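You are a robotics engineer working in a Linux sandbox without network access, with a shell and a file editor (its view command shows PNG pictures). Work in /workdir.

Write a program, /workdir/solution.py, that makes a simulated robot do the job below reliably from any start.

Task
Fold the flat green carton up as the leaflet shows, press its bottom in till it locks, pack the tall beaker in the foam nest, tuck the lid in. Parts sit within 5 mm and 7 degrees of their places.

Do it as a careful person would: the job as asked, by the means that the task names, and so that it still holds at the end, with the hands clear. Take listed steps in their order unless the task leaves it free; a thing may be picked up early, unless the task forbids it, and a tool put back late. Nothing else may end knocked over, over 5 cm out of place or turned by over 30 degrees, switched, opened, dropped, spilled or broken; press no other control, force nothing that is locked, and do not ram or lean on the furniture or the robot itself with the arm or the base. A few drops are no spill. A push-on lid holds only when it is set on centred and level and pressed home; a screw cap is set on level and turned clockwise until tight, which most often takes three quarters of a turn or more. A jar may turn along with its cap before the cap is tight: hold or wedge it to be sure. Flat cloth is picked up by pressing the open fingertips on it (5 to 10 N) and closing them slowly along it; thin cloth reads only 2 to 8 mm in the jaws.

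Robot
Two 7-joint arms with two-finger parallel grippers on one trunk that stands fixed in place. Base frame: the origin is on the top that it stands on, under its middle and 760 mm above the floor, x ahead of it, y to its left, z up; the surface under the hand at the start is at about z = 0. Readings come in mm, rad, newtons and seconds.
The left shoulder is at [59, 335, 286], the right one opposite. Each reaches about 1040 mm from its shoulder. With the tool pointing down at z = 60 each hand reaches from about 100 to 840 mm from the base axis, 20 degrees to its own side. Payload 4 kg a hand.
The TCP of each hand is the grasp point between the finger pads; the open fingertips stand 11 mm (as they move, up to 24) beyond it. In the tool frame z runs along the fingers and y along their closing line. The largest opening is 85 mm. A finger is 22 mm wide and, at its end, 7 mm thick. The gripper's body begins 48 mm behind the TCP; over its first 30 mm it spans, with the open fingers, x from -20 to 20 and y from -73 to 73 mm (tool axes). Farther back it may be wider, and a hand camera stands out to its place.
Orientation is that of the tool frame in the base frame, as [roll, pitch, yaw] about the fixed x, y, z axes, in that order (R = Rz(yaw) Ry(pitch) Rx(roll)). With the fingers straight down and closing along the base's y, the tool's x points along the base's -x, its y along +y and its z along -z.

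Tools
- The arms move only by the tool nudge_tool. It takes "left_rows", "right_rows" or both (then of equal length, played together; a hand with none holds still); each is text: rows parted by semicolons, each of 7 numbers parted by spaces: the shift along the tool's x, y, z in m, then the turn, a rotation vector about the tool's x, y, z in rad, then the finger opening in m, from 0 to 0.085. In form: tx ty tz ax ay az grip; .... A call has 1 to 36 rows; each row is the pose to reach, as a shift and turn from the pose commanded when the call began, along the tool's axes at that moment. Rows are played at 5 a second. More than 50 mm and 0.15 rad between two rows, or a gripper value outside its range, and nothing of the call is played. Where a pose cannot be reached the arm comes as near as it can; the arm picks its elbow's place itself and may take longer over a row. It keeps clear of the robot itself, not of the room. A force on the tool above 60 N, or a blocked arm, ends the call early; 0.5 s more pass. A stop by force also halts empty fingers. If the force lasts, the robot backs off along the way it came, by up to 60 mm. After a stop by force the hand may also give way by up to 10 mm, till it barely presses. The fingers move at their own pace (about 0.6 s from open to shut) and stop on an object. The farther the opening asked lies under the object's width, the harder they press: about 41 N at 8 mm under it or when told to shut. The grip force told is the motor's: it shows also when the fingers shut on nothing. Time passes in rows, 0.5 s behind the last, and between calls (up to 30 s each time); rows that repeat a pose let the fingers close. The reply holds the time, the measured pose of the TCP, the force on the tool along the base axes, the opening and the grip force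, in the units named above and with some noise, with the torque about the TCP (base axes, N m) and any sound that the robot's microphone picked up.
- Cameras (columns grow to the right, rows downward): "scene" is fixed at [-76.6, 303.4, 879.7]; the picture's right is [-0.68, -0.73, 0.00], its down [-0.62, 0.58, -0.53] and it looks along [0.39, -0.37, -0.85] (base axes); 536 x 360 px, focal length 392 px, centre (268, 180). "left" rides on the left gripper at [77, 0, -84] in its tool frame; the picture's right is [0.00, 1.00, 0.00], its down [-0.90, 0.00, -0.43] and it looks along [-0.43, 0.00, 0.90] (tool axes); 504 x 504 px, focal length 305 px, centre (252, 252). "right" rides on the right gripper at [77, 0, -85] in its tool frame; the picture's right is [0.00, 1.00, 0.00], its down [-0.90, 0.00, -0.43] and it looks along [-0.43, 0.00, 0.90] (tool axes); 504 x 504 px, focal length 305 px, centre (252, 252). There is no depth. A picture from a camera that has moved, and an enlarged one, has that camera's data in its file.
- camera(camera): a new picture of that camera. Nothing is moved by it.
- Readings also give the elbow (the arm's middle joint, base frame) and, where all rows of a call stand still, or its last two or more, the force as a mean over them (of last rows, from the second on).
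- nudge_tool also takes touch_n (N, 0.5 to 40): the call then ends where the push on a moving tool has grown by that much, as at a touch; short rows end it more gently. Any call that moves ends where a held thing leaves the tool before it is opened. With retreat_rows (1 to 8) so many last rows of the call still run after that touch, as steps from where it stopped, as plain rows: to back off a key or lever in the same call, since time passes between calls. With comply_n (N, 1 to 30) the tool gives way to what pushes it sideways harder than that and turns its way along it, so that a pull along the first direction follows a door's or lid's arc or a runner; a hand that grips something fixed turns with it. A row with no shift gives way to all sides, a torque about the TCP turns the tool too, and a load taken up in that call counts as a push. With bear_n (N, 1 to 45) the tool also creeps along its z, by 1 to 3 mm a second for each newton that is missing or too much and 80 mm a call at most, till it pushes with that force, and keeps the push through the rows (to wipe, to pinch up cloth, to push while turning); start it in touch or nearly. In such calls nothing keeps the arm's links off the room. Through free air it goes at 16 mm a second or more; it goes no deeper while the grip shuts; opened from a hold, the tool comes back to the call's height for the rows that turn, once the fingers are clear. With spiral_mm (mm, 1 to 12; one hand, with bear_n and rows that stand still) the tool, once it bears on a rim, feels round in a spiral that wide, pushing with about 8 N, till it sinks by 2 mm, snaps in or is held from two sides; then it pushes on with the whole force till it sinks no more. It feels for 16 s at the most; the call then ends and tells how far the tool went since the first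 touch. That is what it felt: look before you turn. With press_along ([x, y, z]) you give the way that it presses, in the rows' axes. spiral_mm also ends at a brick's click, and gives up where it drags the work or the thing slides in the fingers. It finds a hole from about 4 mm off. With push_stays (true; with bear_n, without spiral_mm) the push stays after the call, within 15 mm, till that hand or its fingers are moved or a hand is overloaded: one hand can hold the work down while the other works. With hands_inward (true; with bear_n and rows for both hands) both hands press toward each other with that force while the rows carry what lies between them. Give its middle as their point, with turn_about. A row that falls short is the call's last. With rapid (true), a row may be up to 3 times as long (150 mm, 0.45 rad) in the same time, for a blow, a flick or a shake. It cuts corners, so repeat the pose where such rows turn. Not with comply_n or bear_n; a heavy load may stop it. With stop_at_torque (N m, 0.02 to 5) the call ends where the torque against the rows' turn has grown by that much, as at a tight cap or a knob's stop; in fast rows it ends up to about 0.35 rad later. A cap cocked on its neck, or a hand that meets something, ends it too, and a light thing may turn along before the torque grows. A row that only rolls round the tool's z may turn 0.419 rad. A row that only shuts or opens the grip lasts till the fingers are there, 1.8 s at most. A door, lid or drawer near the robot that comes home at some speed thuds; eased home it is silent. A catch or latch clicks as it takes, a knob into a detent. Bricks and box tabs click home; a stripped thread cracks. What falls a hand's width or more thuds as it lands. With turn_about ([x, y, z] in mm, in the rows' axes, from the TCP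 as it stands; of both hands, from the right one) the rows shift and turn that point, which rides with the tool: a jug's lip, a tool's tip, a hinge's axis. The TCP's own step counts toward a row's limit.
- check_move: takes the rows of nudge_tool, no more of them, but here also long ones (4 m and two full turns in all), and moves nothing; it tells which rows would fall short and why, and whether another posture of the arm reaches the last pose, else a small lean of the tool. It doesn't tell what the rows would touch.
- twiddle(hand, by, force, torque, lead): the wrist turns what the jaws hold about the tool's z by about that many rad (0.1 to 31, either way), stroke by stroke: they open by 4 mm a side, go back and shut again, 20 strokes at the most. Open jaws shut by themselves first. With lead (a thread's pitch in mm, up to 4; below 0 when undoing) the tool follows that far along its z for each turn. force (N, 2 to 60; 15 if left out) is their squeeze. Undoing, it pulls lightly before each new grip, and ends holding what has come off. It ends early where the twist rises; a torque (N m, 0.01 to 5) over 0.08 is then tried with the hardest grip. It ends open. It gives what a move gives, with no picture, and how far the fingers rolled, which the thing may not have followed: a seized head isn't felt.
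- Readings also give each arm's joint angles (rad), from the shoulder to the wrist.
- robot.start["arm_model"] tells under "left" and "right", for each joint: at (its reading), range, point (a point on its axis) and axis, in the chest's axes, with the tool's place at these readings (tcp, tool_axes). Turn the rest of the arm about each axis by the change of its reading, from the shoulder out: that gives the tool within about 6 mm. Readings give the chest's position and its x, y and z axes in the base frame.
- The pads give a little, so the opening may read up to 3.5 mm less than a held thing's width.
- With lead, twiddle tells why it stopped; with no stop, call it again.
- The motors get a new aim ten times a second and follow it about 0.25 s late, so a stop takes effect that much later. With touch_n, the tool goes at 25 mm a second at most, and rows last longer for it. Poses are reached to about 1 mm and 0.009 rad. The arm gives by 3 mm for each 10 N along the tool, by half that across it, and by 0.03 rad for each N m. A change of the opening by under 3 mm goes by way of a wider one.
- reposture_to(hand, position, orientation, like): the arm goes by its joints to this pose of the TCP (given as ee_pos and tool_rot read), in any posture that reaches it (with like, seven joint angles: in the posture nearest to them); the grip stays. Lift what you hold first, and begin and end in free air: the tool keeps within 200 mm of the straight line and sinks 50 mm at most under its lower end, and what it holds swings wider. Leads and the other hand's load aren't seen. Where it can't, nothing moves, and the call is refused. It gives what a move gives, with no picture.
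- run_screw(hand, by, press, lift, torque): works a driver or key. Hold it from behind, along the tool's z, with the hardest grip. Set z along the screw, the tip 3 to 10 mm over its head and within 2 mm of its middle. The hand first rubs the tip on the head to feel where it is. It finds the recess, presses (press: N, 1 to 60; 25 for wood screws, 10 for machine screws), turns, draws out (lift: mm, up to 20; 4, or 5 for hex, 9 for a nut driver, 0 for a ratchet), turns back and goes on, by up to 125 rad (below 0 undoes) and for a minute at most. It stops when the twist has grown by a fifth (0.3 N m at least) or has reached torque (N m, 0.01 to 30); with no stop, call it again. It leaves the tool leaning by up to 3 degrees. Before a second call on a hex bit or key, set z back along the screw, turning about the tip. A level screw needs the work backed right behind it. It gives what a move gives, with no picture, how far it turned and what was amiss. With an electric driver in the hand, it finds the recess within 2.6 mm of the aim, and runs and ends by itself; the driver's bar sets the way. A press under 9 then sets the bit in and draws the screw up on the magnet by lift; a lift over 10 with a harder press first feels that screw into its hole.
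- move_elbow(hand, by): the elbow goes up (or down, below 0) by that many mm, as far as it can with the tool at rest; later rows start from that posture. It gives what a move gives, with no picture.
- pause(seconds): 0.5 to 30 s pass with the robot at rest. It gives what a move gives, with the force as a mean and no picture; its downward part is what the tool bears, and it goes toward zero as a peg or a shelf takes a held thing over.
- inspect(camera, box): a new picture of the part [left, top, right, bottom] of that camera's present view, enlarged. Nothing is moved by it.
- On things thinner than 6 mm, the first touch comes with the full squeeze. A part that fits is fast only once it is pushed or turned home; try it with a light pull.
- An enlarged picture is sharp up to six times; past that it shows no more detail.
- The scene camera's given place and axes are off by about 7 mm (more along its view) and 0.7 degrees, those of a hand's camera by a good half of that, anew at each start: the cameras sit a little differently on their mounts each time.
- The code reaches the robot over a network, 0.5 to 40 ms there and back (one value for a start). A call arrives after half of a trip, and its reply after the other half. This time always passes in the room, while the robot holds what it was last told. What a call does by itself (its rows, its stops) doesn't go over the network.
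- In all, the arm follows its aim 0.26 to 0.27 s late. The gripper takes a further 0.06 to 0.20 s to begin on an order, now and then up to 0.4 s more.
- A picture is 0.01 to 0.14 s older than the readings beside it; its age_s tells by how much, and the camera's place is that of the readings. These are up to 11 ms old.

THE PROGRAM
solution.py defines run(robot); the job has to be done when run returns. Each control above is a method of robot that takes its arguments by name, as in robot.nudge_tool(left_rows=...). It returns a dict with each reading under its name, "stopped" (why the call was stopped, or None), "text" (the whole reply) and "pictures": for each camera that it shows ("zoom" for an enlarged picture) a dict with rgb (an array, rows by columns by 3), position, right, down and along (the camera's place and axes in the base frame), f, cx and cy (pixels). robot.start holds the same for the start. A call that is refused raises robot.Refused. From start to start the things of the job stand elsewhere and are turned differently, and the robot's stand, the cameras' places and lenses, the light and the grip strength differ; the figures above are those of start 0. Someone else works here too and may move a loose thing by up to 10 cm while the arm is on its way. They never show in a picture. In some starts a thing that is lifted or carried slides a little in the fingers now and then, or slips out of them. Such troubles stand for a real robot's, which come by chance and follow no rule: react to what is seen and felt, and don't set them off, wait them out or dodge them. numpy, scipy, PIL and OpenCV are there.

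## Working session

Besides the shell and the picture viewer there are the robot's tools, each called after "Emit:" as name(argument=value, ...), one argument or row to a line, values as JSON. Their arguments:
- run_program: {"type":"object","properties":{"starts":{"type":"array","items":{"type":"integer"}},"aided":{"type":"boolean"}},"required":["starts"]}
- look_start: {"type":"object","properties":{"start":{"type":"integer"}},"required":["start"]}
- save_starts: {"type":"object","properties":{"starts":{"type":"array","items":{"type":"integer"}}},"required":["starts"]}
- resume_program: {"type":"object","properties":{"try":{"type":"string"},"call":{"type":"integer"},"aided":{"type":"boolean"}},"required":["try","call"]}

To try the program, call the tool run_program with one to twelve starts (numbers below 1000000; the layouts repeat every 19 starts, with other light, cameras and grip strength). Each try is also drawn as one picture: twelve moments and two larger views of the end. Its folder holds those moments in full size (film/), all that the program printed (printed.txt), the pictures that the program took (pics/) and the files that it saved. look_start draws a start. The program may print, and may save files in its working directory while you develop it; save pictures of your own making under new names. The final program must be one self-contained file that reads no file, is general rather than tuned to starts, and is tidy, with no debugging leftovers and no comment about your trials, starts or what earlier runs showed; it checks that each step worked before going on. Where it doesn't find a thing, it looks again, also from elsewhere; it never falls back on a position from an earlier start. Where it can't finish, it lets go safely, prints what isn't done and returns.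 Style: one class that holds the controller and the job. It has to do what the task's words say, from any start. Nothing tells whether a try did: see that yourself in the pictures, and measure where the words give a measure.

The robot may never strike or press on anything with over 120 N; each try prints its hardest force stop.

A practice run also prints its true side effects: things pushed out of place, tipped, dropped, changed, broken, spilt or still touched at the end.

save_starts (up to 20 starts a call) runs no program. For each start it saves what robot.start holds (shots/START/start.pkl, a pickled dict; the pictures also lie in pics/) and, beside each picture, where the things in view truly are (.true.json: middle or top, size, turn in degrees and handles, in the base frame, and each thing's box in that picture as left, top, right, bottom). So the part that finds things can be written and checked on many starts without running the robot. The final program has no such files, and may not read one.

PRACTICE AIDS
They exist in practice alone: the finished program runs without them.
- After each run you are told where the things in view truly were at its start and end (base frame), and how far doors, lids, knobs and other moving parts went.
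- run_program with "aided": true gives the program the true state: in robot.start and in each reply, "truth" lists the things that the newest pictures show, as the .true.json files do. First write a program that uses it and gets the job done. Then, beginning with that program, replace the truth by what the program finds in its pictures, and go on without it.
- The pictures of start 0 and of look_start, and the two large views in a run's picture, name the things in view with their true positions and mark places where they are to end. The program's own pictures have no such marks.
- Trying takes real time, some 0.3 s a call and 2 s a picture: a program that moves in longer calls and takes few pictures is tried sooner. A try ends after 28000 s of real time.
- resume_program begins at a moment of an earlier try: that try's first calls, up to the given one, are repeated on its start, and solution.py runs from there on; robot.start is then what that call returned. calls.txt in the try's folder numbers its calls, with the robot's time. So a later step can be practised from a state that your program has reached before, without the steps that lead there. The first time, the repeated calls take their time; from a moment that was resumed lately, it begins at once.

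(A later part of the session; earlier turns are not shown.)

```bash
cd /workdir; sed -n 1200,1590p solution.py
```

```text
        return costs

    def stand_box(self):
        """Sets the box down on bare table, its front to the left."""
        held = inverse(self.carton.pose) @ self.aim['right']
        spots = np.array([(x, y, 0) for x in range(340, 401, 15) for y in range(65, 290, 5)], float)
        boxes = [shift(spot + [0, 49, 60.5]) @ aimed(Y, Z) for spot in spots]
        options = [(cost, shift(Z * 15) @ box @ held, box) for cost, box in zip(self.box_spots(spots), boxes)]
        above, box = self.choose('right', options, 0, wanted=0.1)
        self.travel('left', shift(Y * (box[1, 3] - 250)) @ self.PARK['left'], 85, height=400)
        self.travel('right', placed((350, min(20, box[1, 3] - 170), 390), above), lead=0.35)
        self.move('right', *(self.lifted('right', shift(-back * Y) @ above, 200 + back, 708)
                             for back in (120, 80, 40, 0)), speed=30)
        self.arrive('right', above, speed=20)
        self.feel('right', shift(-20 * Z) @ above, limit=2, speed=3)
        self.holding['right'] = None
        self.carton.pose = box
        self.move('right', 16, 16)
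        free = shift(14 * X) @ self.aim['right']
        lean = spin(unit(np.cross(Z, self.shoulder('right') - free[:3, 3])) * 14)
        rise = [placed(free[:3, 3] + up * Z, turn @ free) for up, turn in ((30, lean), (95, lean), (170, lean @ lean))]
        self.move('right', free, 50, *rise, speed=15, turn=5)
        self.travel('right', self.PARK['right'], 85, height=380)
        self.carton.angles.update(tube=90, notched=90, hook1=90, hook2=90, tongue=90, dust1=-8)
        self.inspect_box()

    # ------------------------------------------------------------------ packing

    def box(self, across, front, up, turn=None):
        """A pose over the standing box, from the middle of its rim. The fingers point down and close front to back."""
        return self.carton.pose @ shift(across, 60.5 + up, front - 49) @ (aimed(-Y, -Z) if turn is None else turn)

    def inspect_box(self, *guesses):
        """Looks into the standing box from its front."""
        pose = self.carton.pose
        self.travel('left', self.viewpoint(self.box(0, 0, 0)[:3, 3], pose[:3, :3] @ [0, -1, -0.5],
                                           downward(heading(pose[:3, 2]))[:3, 1], 300), 85)
        self.settle()
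        view = self.look('left')
        self.see_carton([view], 'standing', *guesses)
        return view

    def overlook(self, turn):
        """Looks straight down into the box past what the left hand holds, with the tool turned this way."""
        self.travel('left', placed((*self.box(0, 0, 0)[:2, 3], 430), turn) @ shift(-self.MOUNT[:3, 3]), height=340)
        self.settle()
        return self.look('left')

    def flare_flaps(self):
        """Bends both dust flaps outward at once by opening the hand between them."""
        turn = aimed(-Y, -X)
        self.travel('left', self.box(0, 10, 120, turn), 40)
        self.move('left', self.box(0, 10, -8, turn), speed=25)
        self.move('left', 55, 65, 75, 85, 85)
        self.reading = self.robot.pause(seconds=3)
        self.move('left', 40, 40, self.box(0, 10, 130, turn), speed=25)
        self.inspect_box(dict(dust1=-16, dust2=-16))

    def nest_grip(self, side, roll, lean):
        return self.nest @ shift(0, side * 37.2, 8) @ spin(Y * lean) @ aimed(-Z, -Y * side * roll) @ shift(-23 * Z)

    def pick_nest(self):
        """Takes the nest by its wall, one finger in the hole."""
        options = [(abs(way[2]) * 2, self.nest_grip(*way), way)
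                   for way in itertools.product((1, -1), (1,), (0, -10, 10, -20, 20, -30, 30))]
        grip, way = self.choose('left', options, 42, ignore=('nest',), height=self.CRUISE)
        self.travel('left', shift(Z * 110) @ grip, 42)
        self.settle()
        self.see_nest([self.look('left')])
        grip = self.nest_grip(*way)
        self.arrive('left', shift(Z * 30) @ grip, speed=25)
        if self.feel('left', grip, limit=5):
            raise RuntimeError('a finger landed on the nest')
        self.grasp('left', 'nest')
        self.held = inverse(self.aim['left']) @ self.nest @ spin(Z * (90 - 90 * way[0]))
        self.held[1, 3] = np.copysign(37.2, self.held[1, 3])
        self.move('left', shift(Z * 40) @ self.aim['left'], speed=15)

    def pick_tipped_nest(self):
        """Takes a nest that has fallen on a side across its thickness."""
        def grip(roll, lean):
            return shift(self.nest[:3, 3]) @ aimed(-Z, self.nest[:3, 2] * roll) @ spin(Y * lean) @ shift(-45 * Z)

        options = [(abs(way[1]), grip(*way), way) for way in itertools.product((1, -1), (0, -15, 15, -30, 30))]
        pose, way = self.choose('left', options, 72, ignore=('nest',), height=self.CRUISE)
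        self.travel('left', pose @ shift(-130 * Z), 72)
        self.settle()
        self.see_nest([self.look('left')])
        self.move('left', grip(*way) @ shift(-45 * Z), speed=20)
        if self.feel('left', grip(*way), limit=4):
            raise RuntimeError('a finger landed on the nest')
        self.grasp('left', 'tipped nest')
        self.held = inverse(self.aim['left']) @ self.nest

    def lay_nest(self):
        """Sets the tipped nest on an edge, leaning so far that it falls on its back when it is let go."""
        edge = unit(np.cross(Z, self.held[:3, 2])) @ self.held[:3, :3]
        self.nest = self.put_down('left', shift(54 * Z) @ spin(-40 * edge))
        self.surveyed = False

    def insert_nest(self):
        """Lowers the nest into the box, its front edge first, as far as the fingers go and lets it slide down."""
        def over(front, up, tilt):
            return self.box(0, front, up, spin(X * tilt) @ aimed(Y, Z)) @ inverse(self.held)

        view = self.overlook(over(0, 0, 0))
        self.nest = self.aim['left'] @ self.held
        self.see_nest([view], held=True)
        self.held = inverse(self.aim['left']) @ self.nest
        self.see_carton([self.develop(view, self.load('left'))], 'standing')
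        self.move('left', over(25, 160, 6), over(12, 75, 6), speed=20)
        self.arrive('left', over(12, 47, 6), speed=10)
        self.move('left', over(12, 35, 6), over(-0.5, 34, 6), speed=5)
        self.feel('left', over(-0.5, 24.5, 6), over(3.5, 23.5, 6), over(3, 14, 6), over(0.5, 4, 2), over(0, -8, 0),
                  limit=4, speed=3)
        self.nest = self.aim['left'] @ self.held
        if self.nest[2, 3] > 122:
            raise RuntimeError('the nest caught on the rim')
        self.holding['left'], self.released = None, 'nest'
        self.move('left', 40, 40, 40)
        self.move('left', shift(Z * 120) @ self.aim['left'], speed=25)
        self.see_packed('nest')

    def beaker_grip(self, yaw):
        return shift(self.beaker[:2, 3], self.beaker[2, 3] + 43) @ downward(yaw)

    def takes_upright(self, spot):
        """Whether the left hand can take a beaker that stands on this spot from above."""
        return all(self.in_reach('left', shift(spot[:2], height) @ downward(0)) for height in (70, 270))

    def tipped_grip(self, slant, roll):
        """Across the tipped beaker, the tool so many degrees from its axis."""
        axis = self.beaker[:3, 2]
        across = unit(np.cross(axis, Z + 1e-3 * X))
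        return (shift(carried(self.beaker, 10 * Z)) @ spin(across * slant) @ aimed(-axis, across * roll)
                @ shift(-10 * Z))

    def pick_tipped_beaker(self):
        """Takes a beaker that is tipped, or too far off for the left hand, from its side.

        The nearer hand tries first, then they take turns."""
        hand = HANDS[(int(self.beaker[1, 3] < -20) + self.tries['pick_tipped_beaker'] - 1) % 2]
        self.travel(HANDS[hand == 'left'], self.PARK[HANDS[hand == 'left']], 85)
        options = [(abs(slant - 45) + 3 * max(0, slant - 60) + 15 * (roll < 0), self.tipped_grip(slant, roll),
                    (slant, roll)) for slant in (30, 40, 50, 60, 70, 80, 90) for roll in (1, -1)]
        grip, way = self.choose(hand, options, 85, ignore=('beaker',), height=self.CRUISE)
        self.travel(hand, grip @ shift(-110 * Z), 85)
        self.settle()
        self.see_beaker([self.look(hand)], 'aslant')
        grip = self.tipped_grip(*way)
        self.arrive(hand, grip @ shift(-55 * Z), speed=20)
        if self.feel(hand, grip, limit=5):
            raise RuntimeError('a finger met something beside the beaker')
        self.grasp(hand, 'tipped beaker')
        self.held = inverse(self.aim[hand]) @ self.beaker
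        self.move(hand, shift(Z * 20) @ self.aim[hand] @ shift(-20 * Z), speed=10)

    def put_down(self, hand, stance):
        """Lets go of a thing on a free spot that the left hand reaches. The stance is its pose over that spot."""
        spots, room = self.free_spots()
        costs = -2 * np.minimum(room, 70) + 0.05 * np.linalg.norm(spots - [300, 0, 0], axis=1)
        best = [k for k in np.argsort(costs) if self.takes_upright(spots[k])][:40]
        places = [(costs[k], shift(spots[k]) @ spin(Z * yaw) @ stance @ inverse(self.held), None)
                  for k in best for yaw in range(0, 360, 30)]
        options = [option for option in places if self.in_reach(hand, shift(Z * 30) @ option[1] @ shift(-80 * Z))]
        place, _ = self.choose(hand, options, 85, ignore=self.holding[hand].split(), height=260)
        self.travel(hand, shift(Z * 25) @ place, height=260)
        self.settle()
        self.feel(hand, shift(-16 * Z) @ place, limit=3, speed=3)
        pose, self.holding[hand] = self.aim[hand] @ self.held, None
        self.move(hand, 85, 85, 85)
        self.move(hand, self.aim[hand] @ shift(-75 * Z), speed=20)
        return pose

    def stand_beaker(self):
        hand = HANDS[bool(self.holding['right'])]
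        self.beaker = self.put_down(hand, shift(54 * Z))
        self.settle()
        self.see_beaker([self.look(hand)], 'aslant')
        if hand == 'right':
            self.travel(hand, self.PARK[hand])

    def pick_beaker(self):
        options = [(0.05 * angle_between(downward(yaw)[:3, 0], Y), self.beaker_grip(yaw), yaw)
                   for yaw in range(0, 360, 30)]
        grip, yaw = self.choose('left', options, 80, ignore=('beaker',), height=self.CRUISE)
        self.travel('left', shift(Z * 110) @ grip, 80)
        self.settle()
        self.beaker = shift(self.beaker[:3, 3])
        self.see_beaker([self.look('left')], 'upright')
        grip = self.beaker_grip(yaw)
        self.arrive('left', shift(Z * 25) @ grip, speed=25)
        if self.feel('left', grip, limit=4):
            raise RuntimeError('a finger landed on the beaker')
        self.grasp('left', 'beaker')
        self.held = inverse(self.aim['left']) @ self.beaker
        self.held[1, 3] = 0
        self.move('left', shift(Z * 30) @ self.aim['left'], speed=15)

    def insert_beaker(self):
        """Lowers the beaker into the nest until it stands on the floor of the hole."""
        turn = downward(heading(self.carton.pose[:3, 2]) - 45)
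        view = self.overlook(turn)
        self.beaker = self.aim['left'] @ self.held
        self.see_beaker([view], 'held')
        self.held = inverse(self.aim['left']) @ self.beaker
        self.see_carton([self.develop(view, self.load('left'))], 'standing')
        foot = carried(self.held, -46 * Z)

        def over(height, front=0):
            return placed((*self.box(0, front, 0)[:2, 3], height), turn) @ shift(-foot)

        self.move('left', over(255, 25), over(170, 14), over(75, 14), speed=20)
        self.arrive('left', over(62), speed=10)
        touched = self.feel('left', over(2), limit=5)
        if not touched or carried(self.aim['left'], foot)[2] > 28:
            raise RuntimeError('the beaker did not come to stand in the nest')
        self.holding['left'], self.released = None, 'beaker'
        self.move('left', 66, 66, 66)
        self.move('left', shift(Z * 140) @ self.aim['left'], speed=20)
        self.see_packed('beaker')

    # ------------------------------------------------------------------ the lid

    def at_crease(self, lid, tool, out, opening, aside=0):
        """Fingertips so far from the tuck's crease; lid and tool rise by these angles from the box's front."""
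        def towards(angle):
            return Z * cos(angle) + Y * sin(angle)

        spot = towards(lid) * 98 + towards(tool) * (out + tip_reach(opening)) + towards(tool + 90) * aside
        return self.box(0, -49, 0, shift(spot) @ aimed(-towards(tool), towards(tool + 90))), opening

    def bend_tuck(self):
        """Pinches the tuck and swings the lid back under it, so that it stays folded about square."""
        lid = 90 - self.carton.angles['lid']
        tool = lid - self.carton.angles['tuck']
        self.travel('left', *self.at_crease(lid, tool, 45, 36), height=260)
        self.move('left', self.at_crease(lid, tool, 11, 36), speed=10)
        self.move('left', 0, 0, 0)
        for parts in np.linspace(0, 1, 12).reshape(3, 4):
            swing = [self.at_crease(lid + (150 - lid) * part, tool * (1 - part), 11, 0) for part in parts]
            self.move('left', *swing, speed=15)
            self.raise_elbow('left')
        self.reading = self.robot.pause(seconds=5)
        self.move('left', self.at_crease(140, 15, 11, 0), self.at_crease(128, 32, 11, 0), speed=10)
        self.move('left', self.at_crease(128, 32, 11, 30), self.at_crease(128, 32, 70, 30), speed=15)
        self.inspect_box(dict(lid=-35, tuck=84), dict(lid=-30, tuck=0), {})

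    def fold_dust_flaps(self):
        for side, name in ((1, 'dust1'), (-1, 'dust2')):
            if self.carton.angles[name] < 35:
                self.fold_dust_flap(side)
        self.inspect_box(*(dict(dust1=one, dust2=other) for one, other in ((53, 53), (53, 0), (0, 53))))

    def fold_dust_flap(self, side):
        turn = aimed(-Y, -X)
        arc = [self.box(side * (60 - 30 * sin(angle) - 14 * np.clip(angle / 40 - 1.5, 0, 1)), 15,
                        30 * cos(angle) + 23.5, turn) for angle in (0, 20, 40, 60, 80, 95, 108, 108)]
        self.move('left', (self.box(side * 82, 15, 100, turn), 0), self.box(side * 82, 15, 54, turn), speed=25)
        self.move('left', *arc, speed=12)
        self.move('left', self.box(side * 15, 15, 100, turn), speed=25)

    def claw(self, lid, opening):
        """The rear fingertip on the lid, which rises by this angle, and the front one before the tuck."""
        tool = np.clip(lid + 60, 70, 90)
        lean = max(0, tool - lid)
        return self.at_crease(lid, tool, -28 * cos(lean), opening, 28 * sin(lean) - opening / 2)

    def steer_tuck(self):
        """Nips the tuck inward where its edge is past the dust flaps but still over the rim, and lowers it.

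        Tells whether it went in freely. The hand ends open, its rear finger still on the lid."""
        self.move('left', *[self.claw(18, 30)] * 2, speed=5)
        for angle in (12, 9.4):
            self.arrive('left', self.claw(angle, 30)[0], speed=3)
        caught = self.play({'left': [23, 23]})
        caught = caught or self.play({'left': [shift(-3.2 * Z) @ self.aim['left']]}, speed=1, touch_n=3)
        self.play({'left': [(self.aim['left'] @ shift(0, (23 - wide) / 2, tip_reach(23) - tip_reach(wide)), wide)
                            for wide in (27, 31, 35, 39, 39)]})
        return not caught

    def close_lid(self):
        """Pushes the lid over, steers the tuck in behind the front wall and presses it home."""
        lid = 90 - self.carton.angles['lid']
        self.travel('left', shift(Z * 70) @ self.claw(lid + 8, 44)[0], 44, height=290)
        self.move('left', *(self.claw(angle, 44) for angle in np.linspace(lid + 8, 24, 11)), speed=15)
        home, pressed = self.claw(0, 39)[0], False
        if self.steer_tuck():
            self.feel('left', shift(-8 * Z) @ home, limit=8, speed=2)
            self.settle(4)
            pressed = self.aim['left'][2, 3] < home[2, 3]
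        self.move('left', (shift(Z * 80) @ self.aim['left'], 44), speed=20)
        self.inspect_box(dict(lid=89, tuck=90, dust1=89, dust2=89), dict(lid=72, tuck=80, dust1=75, dust2=75),
                         dict(lid=48, tuck=78, dust1=60, dust2=60))
        self.closed = pressed and self.carton.angles['lid'] > 81
        if not self.closed:
            print('close lid: the tuck did not go in')

    # ------------------------------------------------------------------ the job

    def next_step(self):
        """What has to be done next, going by how things are, or None if the job is done."""
        if not self.surveyed:
            return self.survey
        folds = self.carton.angles
        if self.holding['right'] == 'carton':
            return self.stand_box if folds['tongue'] > 80 else self.fold_bottom
        if 'tipped beaker' in self.holding.values():
            return self.stand_beaker
        if self.holding['left']:
            return {'carton': self.open_tube, 'nest': self.insert_nest, 'tipped nest': self.lay_nest,
                    'beaker': self.insert_beaker}[self.holding['left']]
        if not self.standing():
            return self.pick_carton
        if 'nest' not in self.packed:
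            if max(folds['dust1'], folds['dust2']) > -11 and self.tries['flare_flaps'] < 2:
                return self.flare_flaps
            return self.pick_nest if self.nest[2, 2] > 0.7 else self.pick_tipped_nest
        if 'beaker' not in self.packed:
            ready = self.beaker[2, 2] > cos(14) and self.takes_upright(self.beaker[:3, 3])
            return self.pick_beaker if ready else self.pick_tipped_beaker
        if self.closed:
            return None
        if folds['tuck'] < 55:
            return self.bend_tuck
        return self.fold_dust_flaps if min(folds['dust1'], folds['dust2']) < 35 else self.close_lid

    def recover(self):
        """The empty hands back off and rise. Unless the carton is held, the table is looked over anew."""
        self.settle()
        for hand in HANDS:
            if self.holding[hand] and not self.holds(hand):
                self.holding[hand] = None
            if self.aim[hand][2, 3] > 380 and 'carton' not in self.holding.values():
                continue
            if not self.holding[hand]:
                wider = min(85, max(self.grip[hand], self.opening(hand) + 14))
                why = self.play({hand: [wider, wider, self.aim[hand] @ shift(-90 * Z)]}, speed=15)
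                if why == self.SHORT and self.aim[hand][2, 3] > 200:
                    self.reposture(hand, self.PARK[hand])
            elif self.holding[hand] != 'carton':
                self.play({hand: [self.lifted(hand, self.aim[hand], 330)]}, speed=15)
        self.surveyed = 'carton' in self.holding.values()

    def set_down(self, hand):
        """Lowers what a hand holds onto bare table and lets go."""
        middle = carried(self.carton.pose, (-30, 25, 0)) if self.holding[hand] == 'carton' else self.aim[hand][:3, 3]
        spots, room = self.free_spots()
        costs = 0.05 * np.linalg.norm(spots - middle, axis=1) - np.minimum(room, 150)
        options = [(cost, shift((spot - middle)[:2], 200 - self.aim[hand][2, 3]) @ self.aim[hand], None)
                   for cost, spot in zip(costs, spots)]
        above, _ = self.choose(hand, options, 0)
        self.travel(hand, above)
        self.feel(hand, shift(-175 * Z) @ above, limit=3)
        self.holding[hand] = None

    def give_up(self):
        """Lets go safely and tells what is not done."""
        for hand in HANDS:
            if self.holding[hand]:
                self.attempt(lambda: self.set_down(hand))
        self.attempt(self.recover)
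        locked = self.carton is not None and self.carton.angles['tongue'] > 80
        done = {'fold the carton and lock its bottom': locked, 'put the nest in': 'nest' in self.packed,
                'put the beaker in': 'beaker' in self.packed, 'tuck the lid in': False}
        print('Not done: %s.' % '; '.join(task for task in done if not done[task]))

    def attempt(self, step):
        """Runs a step and tells whether it worked."""
        try:
            step()
        except (RuntimeError, self.robot.Refused, ValueError, IndexError, cv2.error) as trouble:
            print('%s: %s' % (step.__name__.replace('_', ' '), trouble))
            return False
        return True

    def work(self):
        while step := self.next_step():
            self.tries[step.__name__] += 1
            if self.tries[step.__name__] > (9 if step == self.survey else 5):
                return self.give_up()
            if not self.attempt(step):
                self.attempt(self.recover)


def run(robot):
    Packer(robot).work()
```

```bash
cd /workdir; ls runs/072_start7011 runs/072_start7011/pics | head -80; cat dev/harness.py; cat mk.sh
```

```text
runs/072_start7011:
calls.txt
film
film.png
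pics
printed.txt
solution.py

runs/072_start7011/pics:
000_left.json
000_left.png
000_right.json
000_right.png
000_scene.json
000_scene.png
007_left.json
007_left.png
008_right.json
008_right.png
013_left.json
013_left.png
014_right.json
014_right.png
017_left.json
017_left.png
018_right.json
018_right.png
022_left.json
022_left.png
023_right.json
023_right.png
031_left.json
031_left.png
046_right.json
046_right.png
050_right.json
050_right.png
061_left.json
061_left.png
062_right.json
062_right.png
067_right.json
067_right.png
071_left.json
071_left.png
074_left.json
074_left.png
084_right.json
084_right.png
088_left.json
088_left.png
091_left.json
091_left.png
106_right.json
106_right.png
109_left.json
109_left.png
112_left.json
112_left.png
122_right.json
122_right.png
125_left.json
125_left.png
129_left.json
129_left.png
135_left.json
135_left.png
157_left.json
157_left.png
166_left.json
166_left.png
170_left.json
170_left.png
180_left.json
180_left.png
193_left.json
193_left.png
196_left.json
196_left.png
206_left.json


import pickle, sys, time, traceback, copy
np.set_printoptions(precision=1, suppress=True, linewidth=200)
NAMES = {'side wall': 'tube', 'front wall': 'tube', 'other side wall': 'tube', 'notched bottom flap': 'notched',
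         'first hooked bottom flap': 'hook1', 'second hooked bottom flap': 'hook2', 'bottom tongue flap': 'tongue',
         'first dust flap': 'dust1', 'second dust flap': 'dust2', 'lid': 'lid', 'tuck flap': 'tuck'}
def short(name):
    name = name[20:]
    for key, own in (('wall', 'tube'), ('notched', 'notched'), ('first hook', 'hook1'), ('second hook', 'hook2'), ('tongue', 'tongue'),
                     ('first dust', 'dust1'), ('second dust', 'dust2'), ('lid', 'lid'), ('tuck', 'tuck')):
        if key in name: return own
LOG = None
def log(*a):
    LOG.write(' '.join(str(x) for x in a) + '\n'); LOG.flush()

class Counted:
    def __init__(s, robot, calls=0):
        s.robot, s.start, s.calls, s.Refused = robot, robot.start, calls, robot.Refused
        s.truth = robot.start.get('truth'); s.seen = {}
    def __getattr__(s, name):
        def call(**kw):
            s.calls += 1
            r = getattr(s.robot, name)(**kw)
            if 'truth' in r:
                s.truth = r['truth']
                for t in s.truth:
                    if t['name'] in ('green beaker carton', 'foam nest', 'tall beaker'):
                        old = s.seen.get(t['name']); s.seen[t['name']] = (s.calls, t['centre'], t['yaw'], t['tilt'])
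                        if old and max(old[1][2], t['centre'][2]) < 66 and np.linalg.norm(np.subtract(old[1], t['centre'])) > 9:
                            log('      JUMP', t['name'][-6:], old, s.seen[t['name']], name)
            if name not in ('camera', 'inspect'):
                if name != 'pause' and r['left_elbow'][1] > 450: log('      ELBOW', s.calls, name, np.int32(r['left_elbow']))
                extra = [l[:190] for l in r['text'].split('\n') if not l.startswith(('left_', 'right_', 't:', 'chest', 'stops so far', 'hardest press')) and 'joints allow' not in l and name != 'move_elbow' and 'as much as was asked' not in l]
                if extra or name == 'reposture_to': log('      call', s.calls, name, extra)
            return r
        return call

class Dev(Packer):
    def thing(s, name):
        return next((t for t in s.robot.truth or [] if t['name'] == name), None)
    def true_angles(s):
        return {short(t['name']): t['now'] for t in (s.robot.truth or [])[::-1] if t['name'].startswith('green beaker carton ')}
    def true_carton(s):
        b, f, n = (s.thing('green beaker carton' + k) for k in ('', ' front wall', ' notched bottom flap'))
        if b and b['tilt'] <= 1 and b['centre'][2] < 3:
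            return shift(b['centre'][:2], 0) @ spin(Z * b['yaw']) @ shift(97.3, 0, 8)
        if b and b['tilt'] >= 86 and b['centre'][2] < 66:
            a = s.true_angles().get('tube', 90)
            return shift(b['centre']) @ spin(Z * b['yaw']) @ spin(X * 90) @ shift(98 * cos(a), 0, 98.3 * sin(a))
        if f and n:
            v = unit(f['axis']); return shift(f['centre']) @ aimed(np.cross(n['axis'], v), v) @ shift(1.7 * Y)
    def note(s, tag):
        if not s.robot.truth: return
        b = s.thing('green beaker carton'); f = s.thing('green beaker carton front wall')
        log('   ', tag, 'c%d t%.0f' % (s.robot.calls, s.reading['t']), ' '.join('%s=%.0f' % kv for kv in sorted(s.true_angles().items()) if abs(kv[1]) > 2),
            b and (b['centre'], b['yaw'], b['tilt']), 'F', s.force('left'), s.force('right'), 'op', s.opening('left'), s.opening('right'),
            *[(k[5:], t['centre'], t['tilt']) for k in ('foam nest', 'tall beaker') for t in [s.thing(k)] if t and k[5:] in tag])
    def record(s, kind, views, *args, **kw):
        if not hasattr(s, 'count'): s.count = 0
        slim = [{k: (cv2.imencode('.png', x)[1] if k == 'rgb' else x) for k, x in vars(v).items() if k not in ('green', 'blue', 'light', 'clear', 'contrast', 'evidence')} for v in views]
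        state = {k: copy.deepcopy(getattr(s, k)) for k in ('carton', 'nest', 'beaker', 'correction', 'table_colour', 'aim', 'grip')}
        pickle.dump(dict(kind=kind, views=slim, args=args, kw=kw, state=state, truth=s.robot.truth and s.robot.truth[::-1], step=s.step, pose=s.true_carton(), angles=s.true_angles()),
                    open('see_%03d_%s.pkl' % (s.robot.calls, kind), 'wb'))
    def look(s, hand):
        view = Packer.look(s, hand)
        s.truths = getattr(s, 'truths', []) + list(s.robot.truth or [])
        return view
    def true_nest(s):
        t = s.thing('foam nest'); return t and shift(t['centre']) @ spin(Z * t['yaw'])
    def true_beaker(s):
        t = s.thing('tall beaker'); return t and shift(t['centre']) @ spin(Y * t['tilt'])
    def measure(s, *a, **k):
        f = Packer.measure(s, *a, **k); s.scores.append('%.2f/%.0f' % (f.support, f.score)); return f
    def seek(s, *a, **k):
        f = Packer.seek(s, *a, **k); s.scores.append('%.2f' % f.support); return f
    def compare(s, kind, method, views, *a, **kw):
        s.robot.truth = s.truths[::-1] if s.robot.truth is not None else None
        s.record(kind, views, *a, **kw); s.scores = []
        before = copy.deepcopy(s.carton.pose if kind == 'carton' else getattr(s, kind, None))
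        try: return method(s, views, *a, **kw)
        finally:
            out = []
            if kind != 'things': out += ['moved', (inverse(before) @ (s.carton.pose if kind == 'carton' else getattr(s, kind)))[:3, 3].round()]
            if kind in ('things', 'carton') and s.carton is not None:
                if s.true_carton() is not None:
                    d = inverse(s.true_carton()) @ s.carton.pose; out += ['err', d[:3, 3], turn_of(d).round()]
                t = s.true_angles()
                out += ['%s=%.0f' % (k, v) + ('(%.0f)' % t[k] if abs(t.get(k, v) - v) > 5 else '') for k, v in s.carton.angles.items()
                        if abs(t.get(k, v) - v) > 5 or any(k in g for g in a[1:])]
            if kind in ('things', 'nest') and s.nest is not None and s.true_nest() is not None:
                out += ['nest', (s.nest - s.true_nest())[:3, 3], round((heading(s.nest[:3, 0]) - heading(s.true_nest()[:3, 0]) + 90) % 180 - 90), round(angle_between(s.nest[:3, 2], Z)), s.thing('foam nest')['tilt']]
            if kind in ('things', 'beaker') and s.beaker is not None and s.true_beaker() is not None:
                out += ['beaker', (s.beaker - s.true_beaker())[:3, 3], round(angle_between(s.beaker[:3, 2], Z)), s.thing('tall beaker')['tilt']]
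            log('    see c%d' % s.robot.calls, kind[:4], *a[:1], *kw, *s.scores, *out); s.truths = []
    def find_things(s, views): return s.compare('things', Packer.find_things, views)
    def see_carton(s, views, *a, **kw): s.compare('carton', Packer.see_carton, views, *a, **kw)
    def see_nest(s, views, *a, **kw): s.compare('nest', Packer.see_nest, views, *a, **kw)
    def see_beaker(s, views, *a, **kw): s.compare('beaker', Packer.see_beaker, views, *a, **kw)
    def play(s, steps, **kw):
        why = Packer.play(s, steps, **kw)
        if why and 'short' in why: log('      SHORT', [(h, s.joints(h).round(2).tolist(), s.measured(h)[:3, 3]) for h in steps])
        return why
    def plan_pick(s, ways):
        out = Packer.plan_pick(s, ways); log('    plan', out); return out
    def attempt(s, step):
        def wrapped(): s.perform(step)
        wrapped.__name__ = step.__name__
        done = Packer.attempt(s, wrapped); s.note('after'); return done
    def perform(s, step):
        s.step = name = step.__name__
        pickle.dump({k: v for k, v in vars(s).items() if k not in ('robot', 'truths') and not callable(v)} | dict(calls=s.robot.calls, truth=s.robot.truth), open('ckpt_%03d_%s.pkl' % (s.robot.calls, name), 'wb'))
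        log(name, 'call', s.robot.calls, 't', s.reading['t'])
        if name == UNTIL or (s.setbacks >= MOST and name != 'recover'): raise KeyboardInterrupt
        try: step()
        except Exception as e:
            if type(e) is not RuntimeError and not isinstance(e, s.robot.Refused): log(traceback.format_exc())
            log('SETBACK c%d' % s.robot.calls, str(e)[:200]); s.note('fail nest beaker'); s.setbacks += 1; raise

def run(robot):
    global LOG
    LOG = open('log.txt', 'w')
    if RESUME:
        state = pickle.load(open('/workdir/runs/' + RESUME, 'rb'))
        p = Dev.__new__(Dev); p.robot = Counted(robot, state.pop('calls')); p.robot.truth = state.pop('truth'); vars(p).update(state)
        if 't' in robot.start and 'left_ee_pos' in robot.start: p.reading = robot.start
        p.tries[p.step] -= 1
    else:
        p = Dev(Counted(robot))
    p.setbacks = 0; p.truths = []; p.scores = []
    variant(p)
    try:
        if RESUME and p.step == 'recover': p.attempt(p.recover)
        p.work()
    except KeyboardInterrupt: pass
    except Exception as e: log(traceback.format_exc()); print(repr(e)[:200])
    p.finished = p.surveyed and p.next_step() is None
    if p.finished and p.robot.truth:
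        p.note('closed'); p.reading = p.robot.pause(seconds=15); p.look('left')
    p.note('end nest beaker'); log('FINISHED' if p.finished else 'UNFINISHED', p.reading['t'])
#!/bin/bash
# usage: mk.sh dev <most setbacks> [until] [resume pkl] | mk.sh final
cd /workdir
if [ "$1" = final ]; then cat src/[0-9]*.py > solution.py; exit; fi
{ cat src/[0-8]*.py dev/harness.py dev/variant.py; echo "MOST=$2; UNTIL='$3'; RESUME='$4'"; } > solution.py
python3 -m py_compile solution.py && rm -rf __pycache__
```

```bash
cd /workdir; cat tmp/rp.py; cat tmp/mp.py; cat tmp/l.sh
```

```text
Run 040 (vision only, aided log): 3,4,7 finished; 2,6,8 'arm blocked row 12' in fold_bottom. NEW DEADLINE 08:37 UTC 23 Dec
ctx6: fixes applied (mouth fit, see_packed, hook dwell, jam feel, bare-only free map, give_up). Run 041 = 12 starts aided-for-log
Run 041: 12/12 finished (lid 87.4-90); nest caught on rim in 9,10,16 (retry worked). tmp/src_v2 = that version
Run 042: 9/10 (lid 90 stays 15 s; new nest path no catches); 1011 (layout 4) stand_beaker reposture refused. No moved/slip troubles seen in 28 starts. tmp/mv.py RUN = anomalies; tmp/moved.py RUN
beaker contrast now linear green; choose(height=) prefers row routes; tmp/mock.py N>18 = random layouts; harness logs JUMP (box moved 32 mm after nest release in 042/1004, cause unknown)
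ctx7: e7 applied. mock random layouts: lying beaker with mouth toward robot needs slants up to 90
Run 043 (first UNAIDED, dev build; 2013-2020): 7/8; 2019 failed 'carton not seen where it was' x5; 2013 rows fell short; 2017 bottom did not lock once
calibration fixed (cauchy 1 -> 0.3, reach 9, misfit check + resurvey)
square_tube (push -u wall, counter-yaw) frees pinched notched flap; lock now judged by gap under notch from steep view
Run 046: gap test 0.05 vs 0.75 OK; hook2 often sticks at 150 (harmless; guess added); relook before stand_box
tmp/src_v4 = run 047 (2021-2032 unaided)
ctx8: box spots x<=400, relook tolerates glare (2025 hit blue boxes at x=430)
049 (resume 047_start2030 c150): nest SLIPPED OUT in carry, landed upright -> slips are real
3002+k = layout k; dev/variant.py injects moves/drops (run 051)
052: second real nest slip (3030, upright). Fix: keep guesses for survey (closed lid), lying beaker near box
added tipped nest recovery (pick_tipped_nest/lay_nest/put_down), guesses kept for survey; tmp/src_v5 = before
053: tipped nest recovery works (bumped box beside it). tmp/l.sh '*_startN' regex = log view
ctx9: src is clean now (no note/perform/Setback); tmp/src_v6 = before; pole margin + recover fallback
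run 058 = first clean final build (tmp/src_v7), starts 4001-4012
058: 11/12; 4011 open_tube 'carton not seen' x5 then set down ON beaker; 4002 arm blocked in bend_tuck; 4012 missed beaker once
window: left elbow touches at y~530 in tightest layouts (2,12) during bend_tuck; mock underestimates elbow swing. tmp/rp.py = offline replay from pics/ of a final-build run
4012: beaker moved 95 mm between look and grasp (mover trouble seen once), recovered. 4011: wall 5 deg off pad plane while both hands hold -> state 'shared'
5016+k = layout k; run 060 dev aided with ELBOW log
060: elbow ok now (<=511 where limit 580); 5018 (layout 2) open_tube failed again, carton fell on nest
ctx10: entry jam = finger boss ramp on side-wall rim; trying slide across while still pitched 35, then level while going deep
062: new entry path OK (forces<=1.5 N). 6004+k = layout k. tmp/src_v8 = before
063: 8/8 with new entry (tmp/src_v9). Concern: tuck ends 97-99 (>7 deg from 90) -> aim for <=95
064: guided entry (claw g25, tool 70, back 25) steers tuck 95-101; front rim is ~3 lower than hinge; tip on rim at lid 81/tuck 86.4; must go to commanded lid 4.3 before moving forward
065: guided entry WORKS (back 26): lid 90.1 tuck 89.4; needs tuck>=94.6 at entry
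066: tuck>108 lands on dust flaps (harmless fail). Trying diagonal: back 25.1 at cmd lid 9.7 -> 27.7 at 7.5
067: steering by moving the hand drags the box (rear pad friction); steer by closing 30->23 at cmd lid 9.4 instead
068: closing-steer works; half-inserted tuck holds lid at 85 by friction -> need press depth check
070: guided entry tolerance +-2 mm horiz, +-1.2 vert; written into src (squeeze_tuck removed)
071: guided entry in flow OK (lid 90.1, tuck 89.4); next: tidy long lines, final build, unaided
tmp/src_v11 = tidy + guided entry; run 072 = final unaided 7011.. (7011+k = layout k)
exec(open('/workdir/tmp/k.py').read())
def replay(run):
    k=int(run.split('start')[1]); p=packer(k%19); P=f'/workdir/runs/{run}/pics/'
    names=sorted(f.split('/')[-1][:-4] for f in glob.glob(P+'*.png') if not f.split('/')[-1].startswith('000'))
    def view(name,opening=85):
        j=json.load(open(P+name+'.json')); j=j.get('camera_data',j); g=lambda *ks: next(j[k] for k in ks if k in j)
        given=shift(g('position'))@aimed(g('along','forward'),np.array(g('down'),float)); hand=name.split('_')[1]
        v=SimpleNamespace(hand=hand,rgb=np.asarray(Image.open(P+name+'.png').convert('RGB')),given=given,focal=g('f'),centre=np.array([g('cx'),g('cy')])-.5,opening=opening)
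        p.aim[hand]=given@inverse(p.MOUNT)
        return p.develop(v) if hand in p.table_colour else v
    views=[view(n) for n in names[:8]]
    for own in (views[::2],views[1::2]):
        p.balance(own); p.calibrate([p.develop(v) for v in own])
    return p,view,[p.develop(v) for v in views],names
import sys, glob, numpy as np
from PIL import Image, ImageDraw
# usage: mp.py out cols gain files...
out, cols, gain = sys.argv[1], int(sys.argv[2]), float(sys.argv[3])
fs = sys.argv[4:]
ims=[Image.open(f).convert('RGB') for f in fs]
W=max(i.width for i in ims); H=max(i.height for i in ims)
M=Image.new('RGB',(W*cols,H*((len(ims)+cols-1)//cols)))
for j,(f,im) in enumerate(zip(fs,ims)):
    im=Image.fromarray((255*(np.asarray(im)/255.)**(1/gain)).astype('uint8'))
    ImageDraw.Draw(im).text((4,4),f.split('/')[-1][:-4],fill=(255,255,0))
    M.paste(im,((j%cols)*W,(j//cols)*H))
M.save(out)
#!/bin/bash
# usage: l.sh <run dir pattern> <from regex> [width] [lines]
sed -n "/$2/,\$p" $(ls -d /workdir/runs/$1 | tail -1)/log.txt | sed -E 's/(hook|notched|tongue|tube|dust)[0-9]?=[-0-9]+ //g; s/ F \[.*op / op /; s/  +/ /g' | cut -c1-${3:-170} | head -${4:-40}
```

```bash
cd /workdir; head -c 600 runs/072_start7011/calls.txt; echo; grep -n "0.066" runs/072_start7011/calls.txt | cut -c1-220; cat runs/072_start7011/pics/196_left.json; cat dev/variant.py; cat tmp/k.py
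```

```text
1 2.8 s nudge_tool
2 4.3 s nudge_tool
3 6.0 s move_elbow
4 6.7 s nudge_tool
5 7.8 s pause
6 7.8 s camera
7 7.8 s camera
8 9.6 s nudge_tool
9 10.8 s move_elbow
10 11.9 s pause
11 11.9 s camera
12 11.9 s camera
13 13.8 s nudge_tool
14 14.8 s pause
15 14.8 s camera
16 14.9 s camera
17 16.6 s nudge_tool
18 17.6 s pause
19 17.6 s camera
20 17.6 s camera
21 33.9 s nudge_tool
22 36.4 s nudge_tool
23 41.5 s nudge_tool
24 45.4 s nudge_tool
25 46.4 s pause
26 46.4 s camera
27 47.9 s nudge_tool
28 48.9 s pause
29 49.6 s nudge_tool
30 50.8 s nudge_tool
31 52.3 s nudge_tool
32 53.6 s nudge_tool
33 56.2 s n
{"position": [343.0, 5.3, 291.7], "right": [1.0, 0.0024, -0.0016], "down": [0.0029, -0.9042, 0.427], "along": [-0.0004, -0.427, -0.9042], "f": 305.2, "cx": 252.0, "cy": 252.0, "age_s": 0.041}import os
def variant(p):
    vars(p).setdefault('guesses', [{}]); vars(p).setdefault('surveyed', False); vars(p).setdefault('closed', False)
    if RESUME: return
    plan = PLANS.get(int(os.getcwd().split('start')[-1]), {})
    log('variant', plan)
    perform, travel = p.perform, p.travel
    def fake_perform(step):
        name = step.__name__
        what = plan.get(name, [None])[0] if plan.get(name) else None
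        p.drop = None
        if what:
            plan[name].pop(0); log('  INJECT', name, what)
            if what[0] == 'move':
                if what[1] == 'carton': p.carton.pose = shift(*what[2], 0) @ p.carton.pose
                else: setattr(p, what[1], shift(*what[2], 0) @ getattr(p, what[1]))
            if what[0] == 'drop': p.drop = what
            if what[0] == 'blind': p.blind = what[1]
            if what[0] == 'quit':
                p.step = 'give_up'; p.give_up(); raise KeyboardInterrupt
        perform(step)
    def fake_travel(hand, goal, *a, **k):
        if getattr(p, 'drop', None) and p.holding[hand]:
            _, part = p.drop; p.drop = None
            poses = p.route(hand, goal, k.get('height', 300), k.get('lead', 1))[0]
            p.move(hand, *poses[:max(1, int(len(poses) * part))], turn=8.5)
            grip = p.grip[hand]; p.play({hand: [85] * 3 + [grip] * 4})
            raise RuntimeError('dropped')
        travel(hand, goal, *a, **k)
    see_carton = p.see_carton
    def fake_see(views, state, *g):
        if getattr(p, 'blind', None) == state: p.blind = None; raise RuntimeError('blinded')
        see_carton(views, state, *g)
    p.perform, p.travel, p.see_carton = fake_perform, fake_travel, fake_see
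PLANS = {
 5021: dict(open_tube=[('blind','shared')]),
 5022: dict(open_tube=[('quit',)]),
}
import pickle, glob, json, sys, time
exec(''.join(open(f).read() for f in sorted(glob.glob('/workdir/src/[0-8]*.py'))))
from PIL import Image
np.set_printoptions(precision=1, suppress=True, linewidth=200)
def truths(k):
    allt={}
    for f in glob.glob(f'/workdir/shots/{k}/pics/*.true.json'):
        t=json.load(open(f)); t=t if isinstance(t,list) else t.get('things',t)
        for x in t: allt[x['name']]=x
    return allt
def packer(k):
    r=SimpleNamespace(start=pickle.load(open(f'/workdir/shots/{k}/start.pkl','rb'))); return Packer(r)
def load(f):
    d=pickle.load(open(f,'rb')); k=int(f.split('start')[1].split('/')[0]); p=packer(k%19)
    vars(p).update(d['state']); views=[]
    for v in d['views']:
        v=SimpleNamespace(**v); v.rgb=cv2.imdecode(v.rgb,1); views.append(p.develop(v))
    return p,views,d
def thing(d,name): return next((t for t in (d['truth'] or [])[::-1] if t['name']==name),None)
def sheet(ims,cols,name='/workdir/tmp/a.png',size=None):
    ims=[cv2.resize(i,(size,size),interpolation=cv2.INTER_AREA) if size else i for i in ims]; ims+= [ims[0]*0]*(-len(ims)%cols)
    Image.fromarray(np.vstack([np.hstack(ims[i:i+cols]) for i in range(0,len(ims),cols)])).save(name)
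def bright(v): return np.uint8(np.clip((v.rgb/255.)**.75*275,0,255))
def overlay(p,v,faces,zoom=1,col=(255,0,255)):
    im=cv2.resize(bright(v),None,fx=zoom,fy=zoom,interpolation=cv2.INTER_CUBIC); label,_=p.render(v,faces)
    for k,(pose,shape,_) in enumerate(faces):
        near=cv2.dilate(np.uint8(label==k),np.ones((3,3)))
        for q in project(v,carried(pose,shape)):
            if (q>0).all() and (q<503).all() and near[int(q[1]+.5),int(q[0]+.5)]: cv2.circle(im,tuple(np.int32((q+.5)*zoom-.5)),1,col,-1)
    return im
```

```bash
cd /workdir; cat > tmp/packed.py <<'E'
import sys,glob,numpy as np
from PIL import Image, ImageDraw
runs=sorted(sum((glob.glob('/workdir/runs/'+p) for p in sys.argv[1:]),[])); ims=[]
for r in runs:
    n=open(r+'/printed.txt').read().count('did not go in')
    fs=sorted(glob.glob(r+'/pics/*_left.png')); f=fs[-(4+n)]
    im=Image.open(f).convert('RGB').crop((152,70,352,270)).resize((280,280),Image.BICUBIC)
    im=Image.fromarray((255*(np.asarray(im)/255.)**(1/1.7)).astype('uint8'))
    ImageDraw.Draw(im).text((4,4),r.split('start')[1]+' '+f.split('/')[-1][:3],fill=(255,255,0)); ims.append(im)
c=5; M=Image.new('RGB',(280*c,280*((len(ims)+c-1)//c)))
for j,im in enumerate(ims): M.paste(im,(j%c*280,j//c*280))
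M.save('/workdir/tmp/a.png')
E
python tmp/packed.py '072_*' '073_*'
```

```text
(no output)
```

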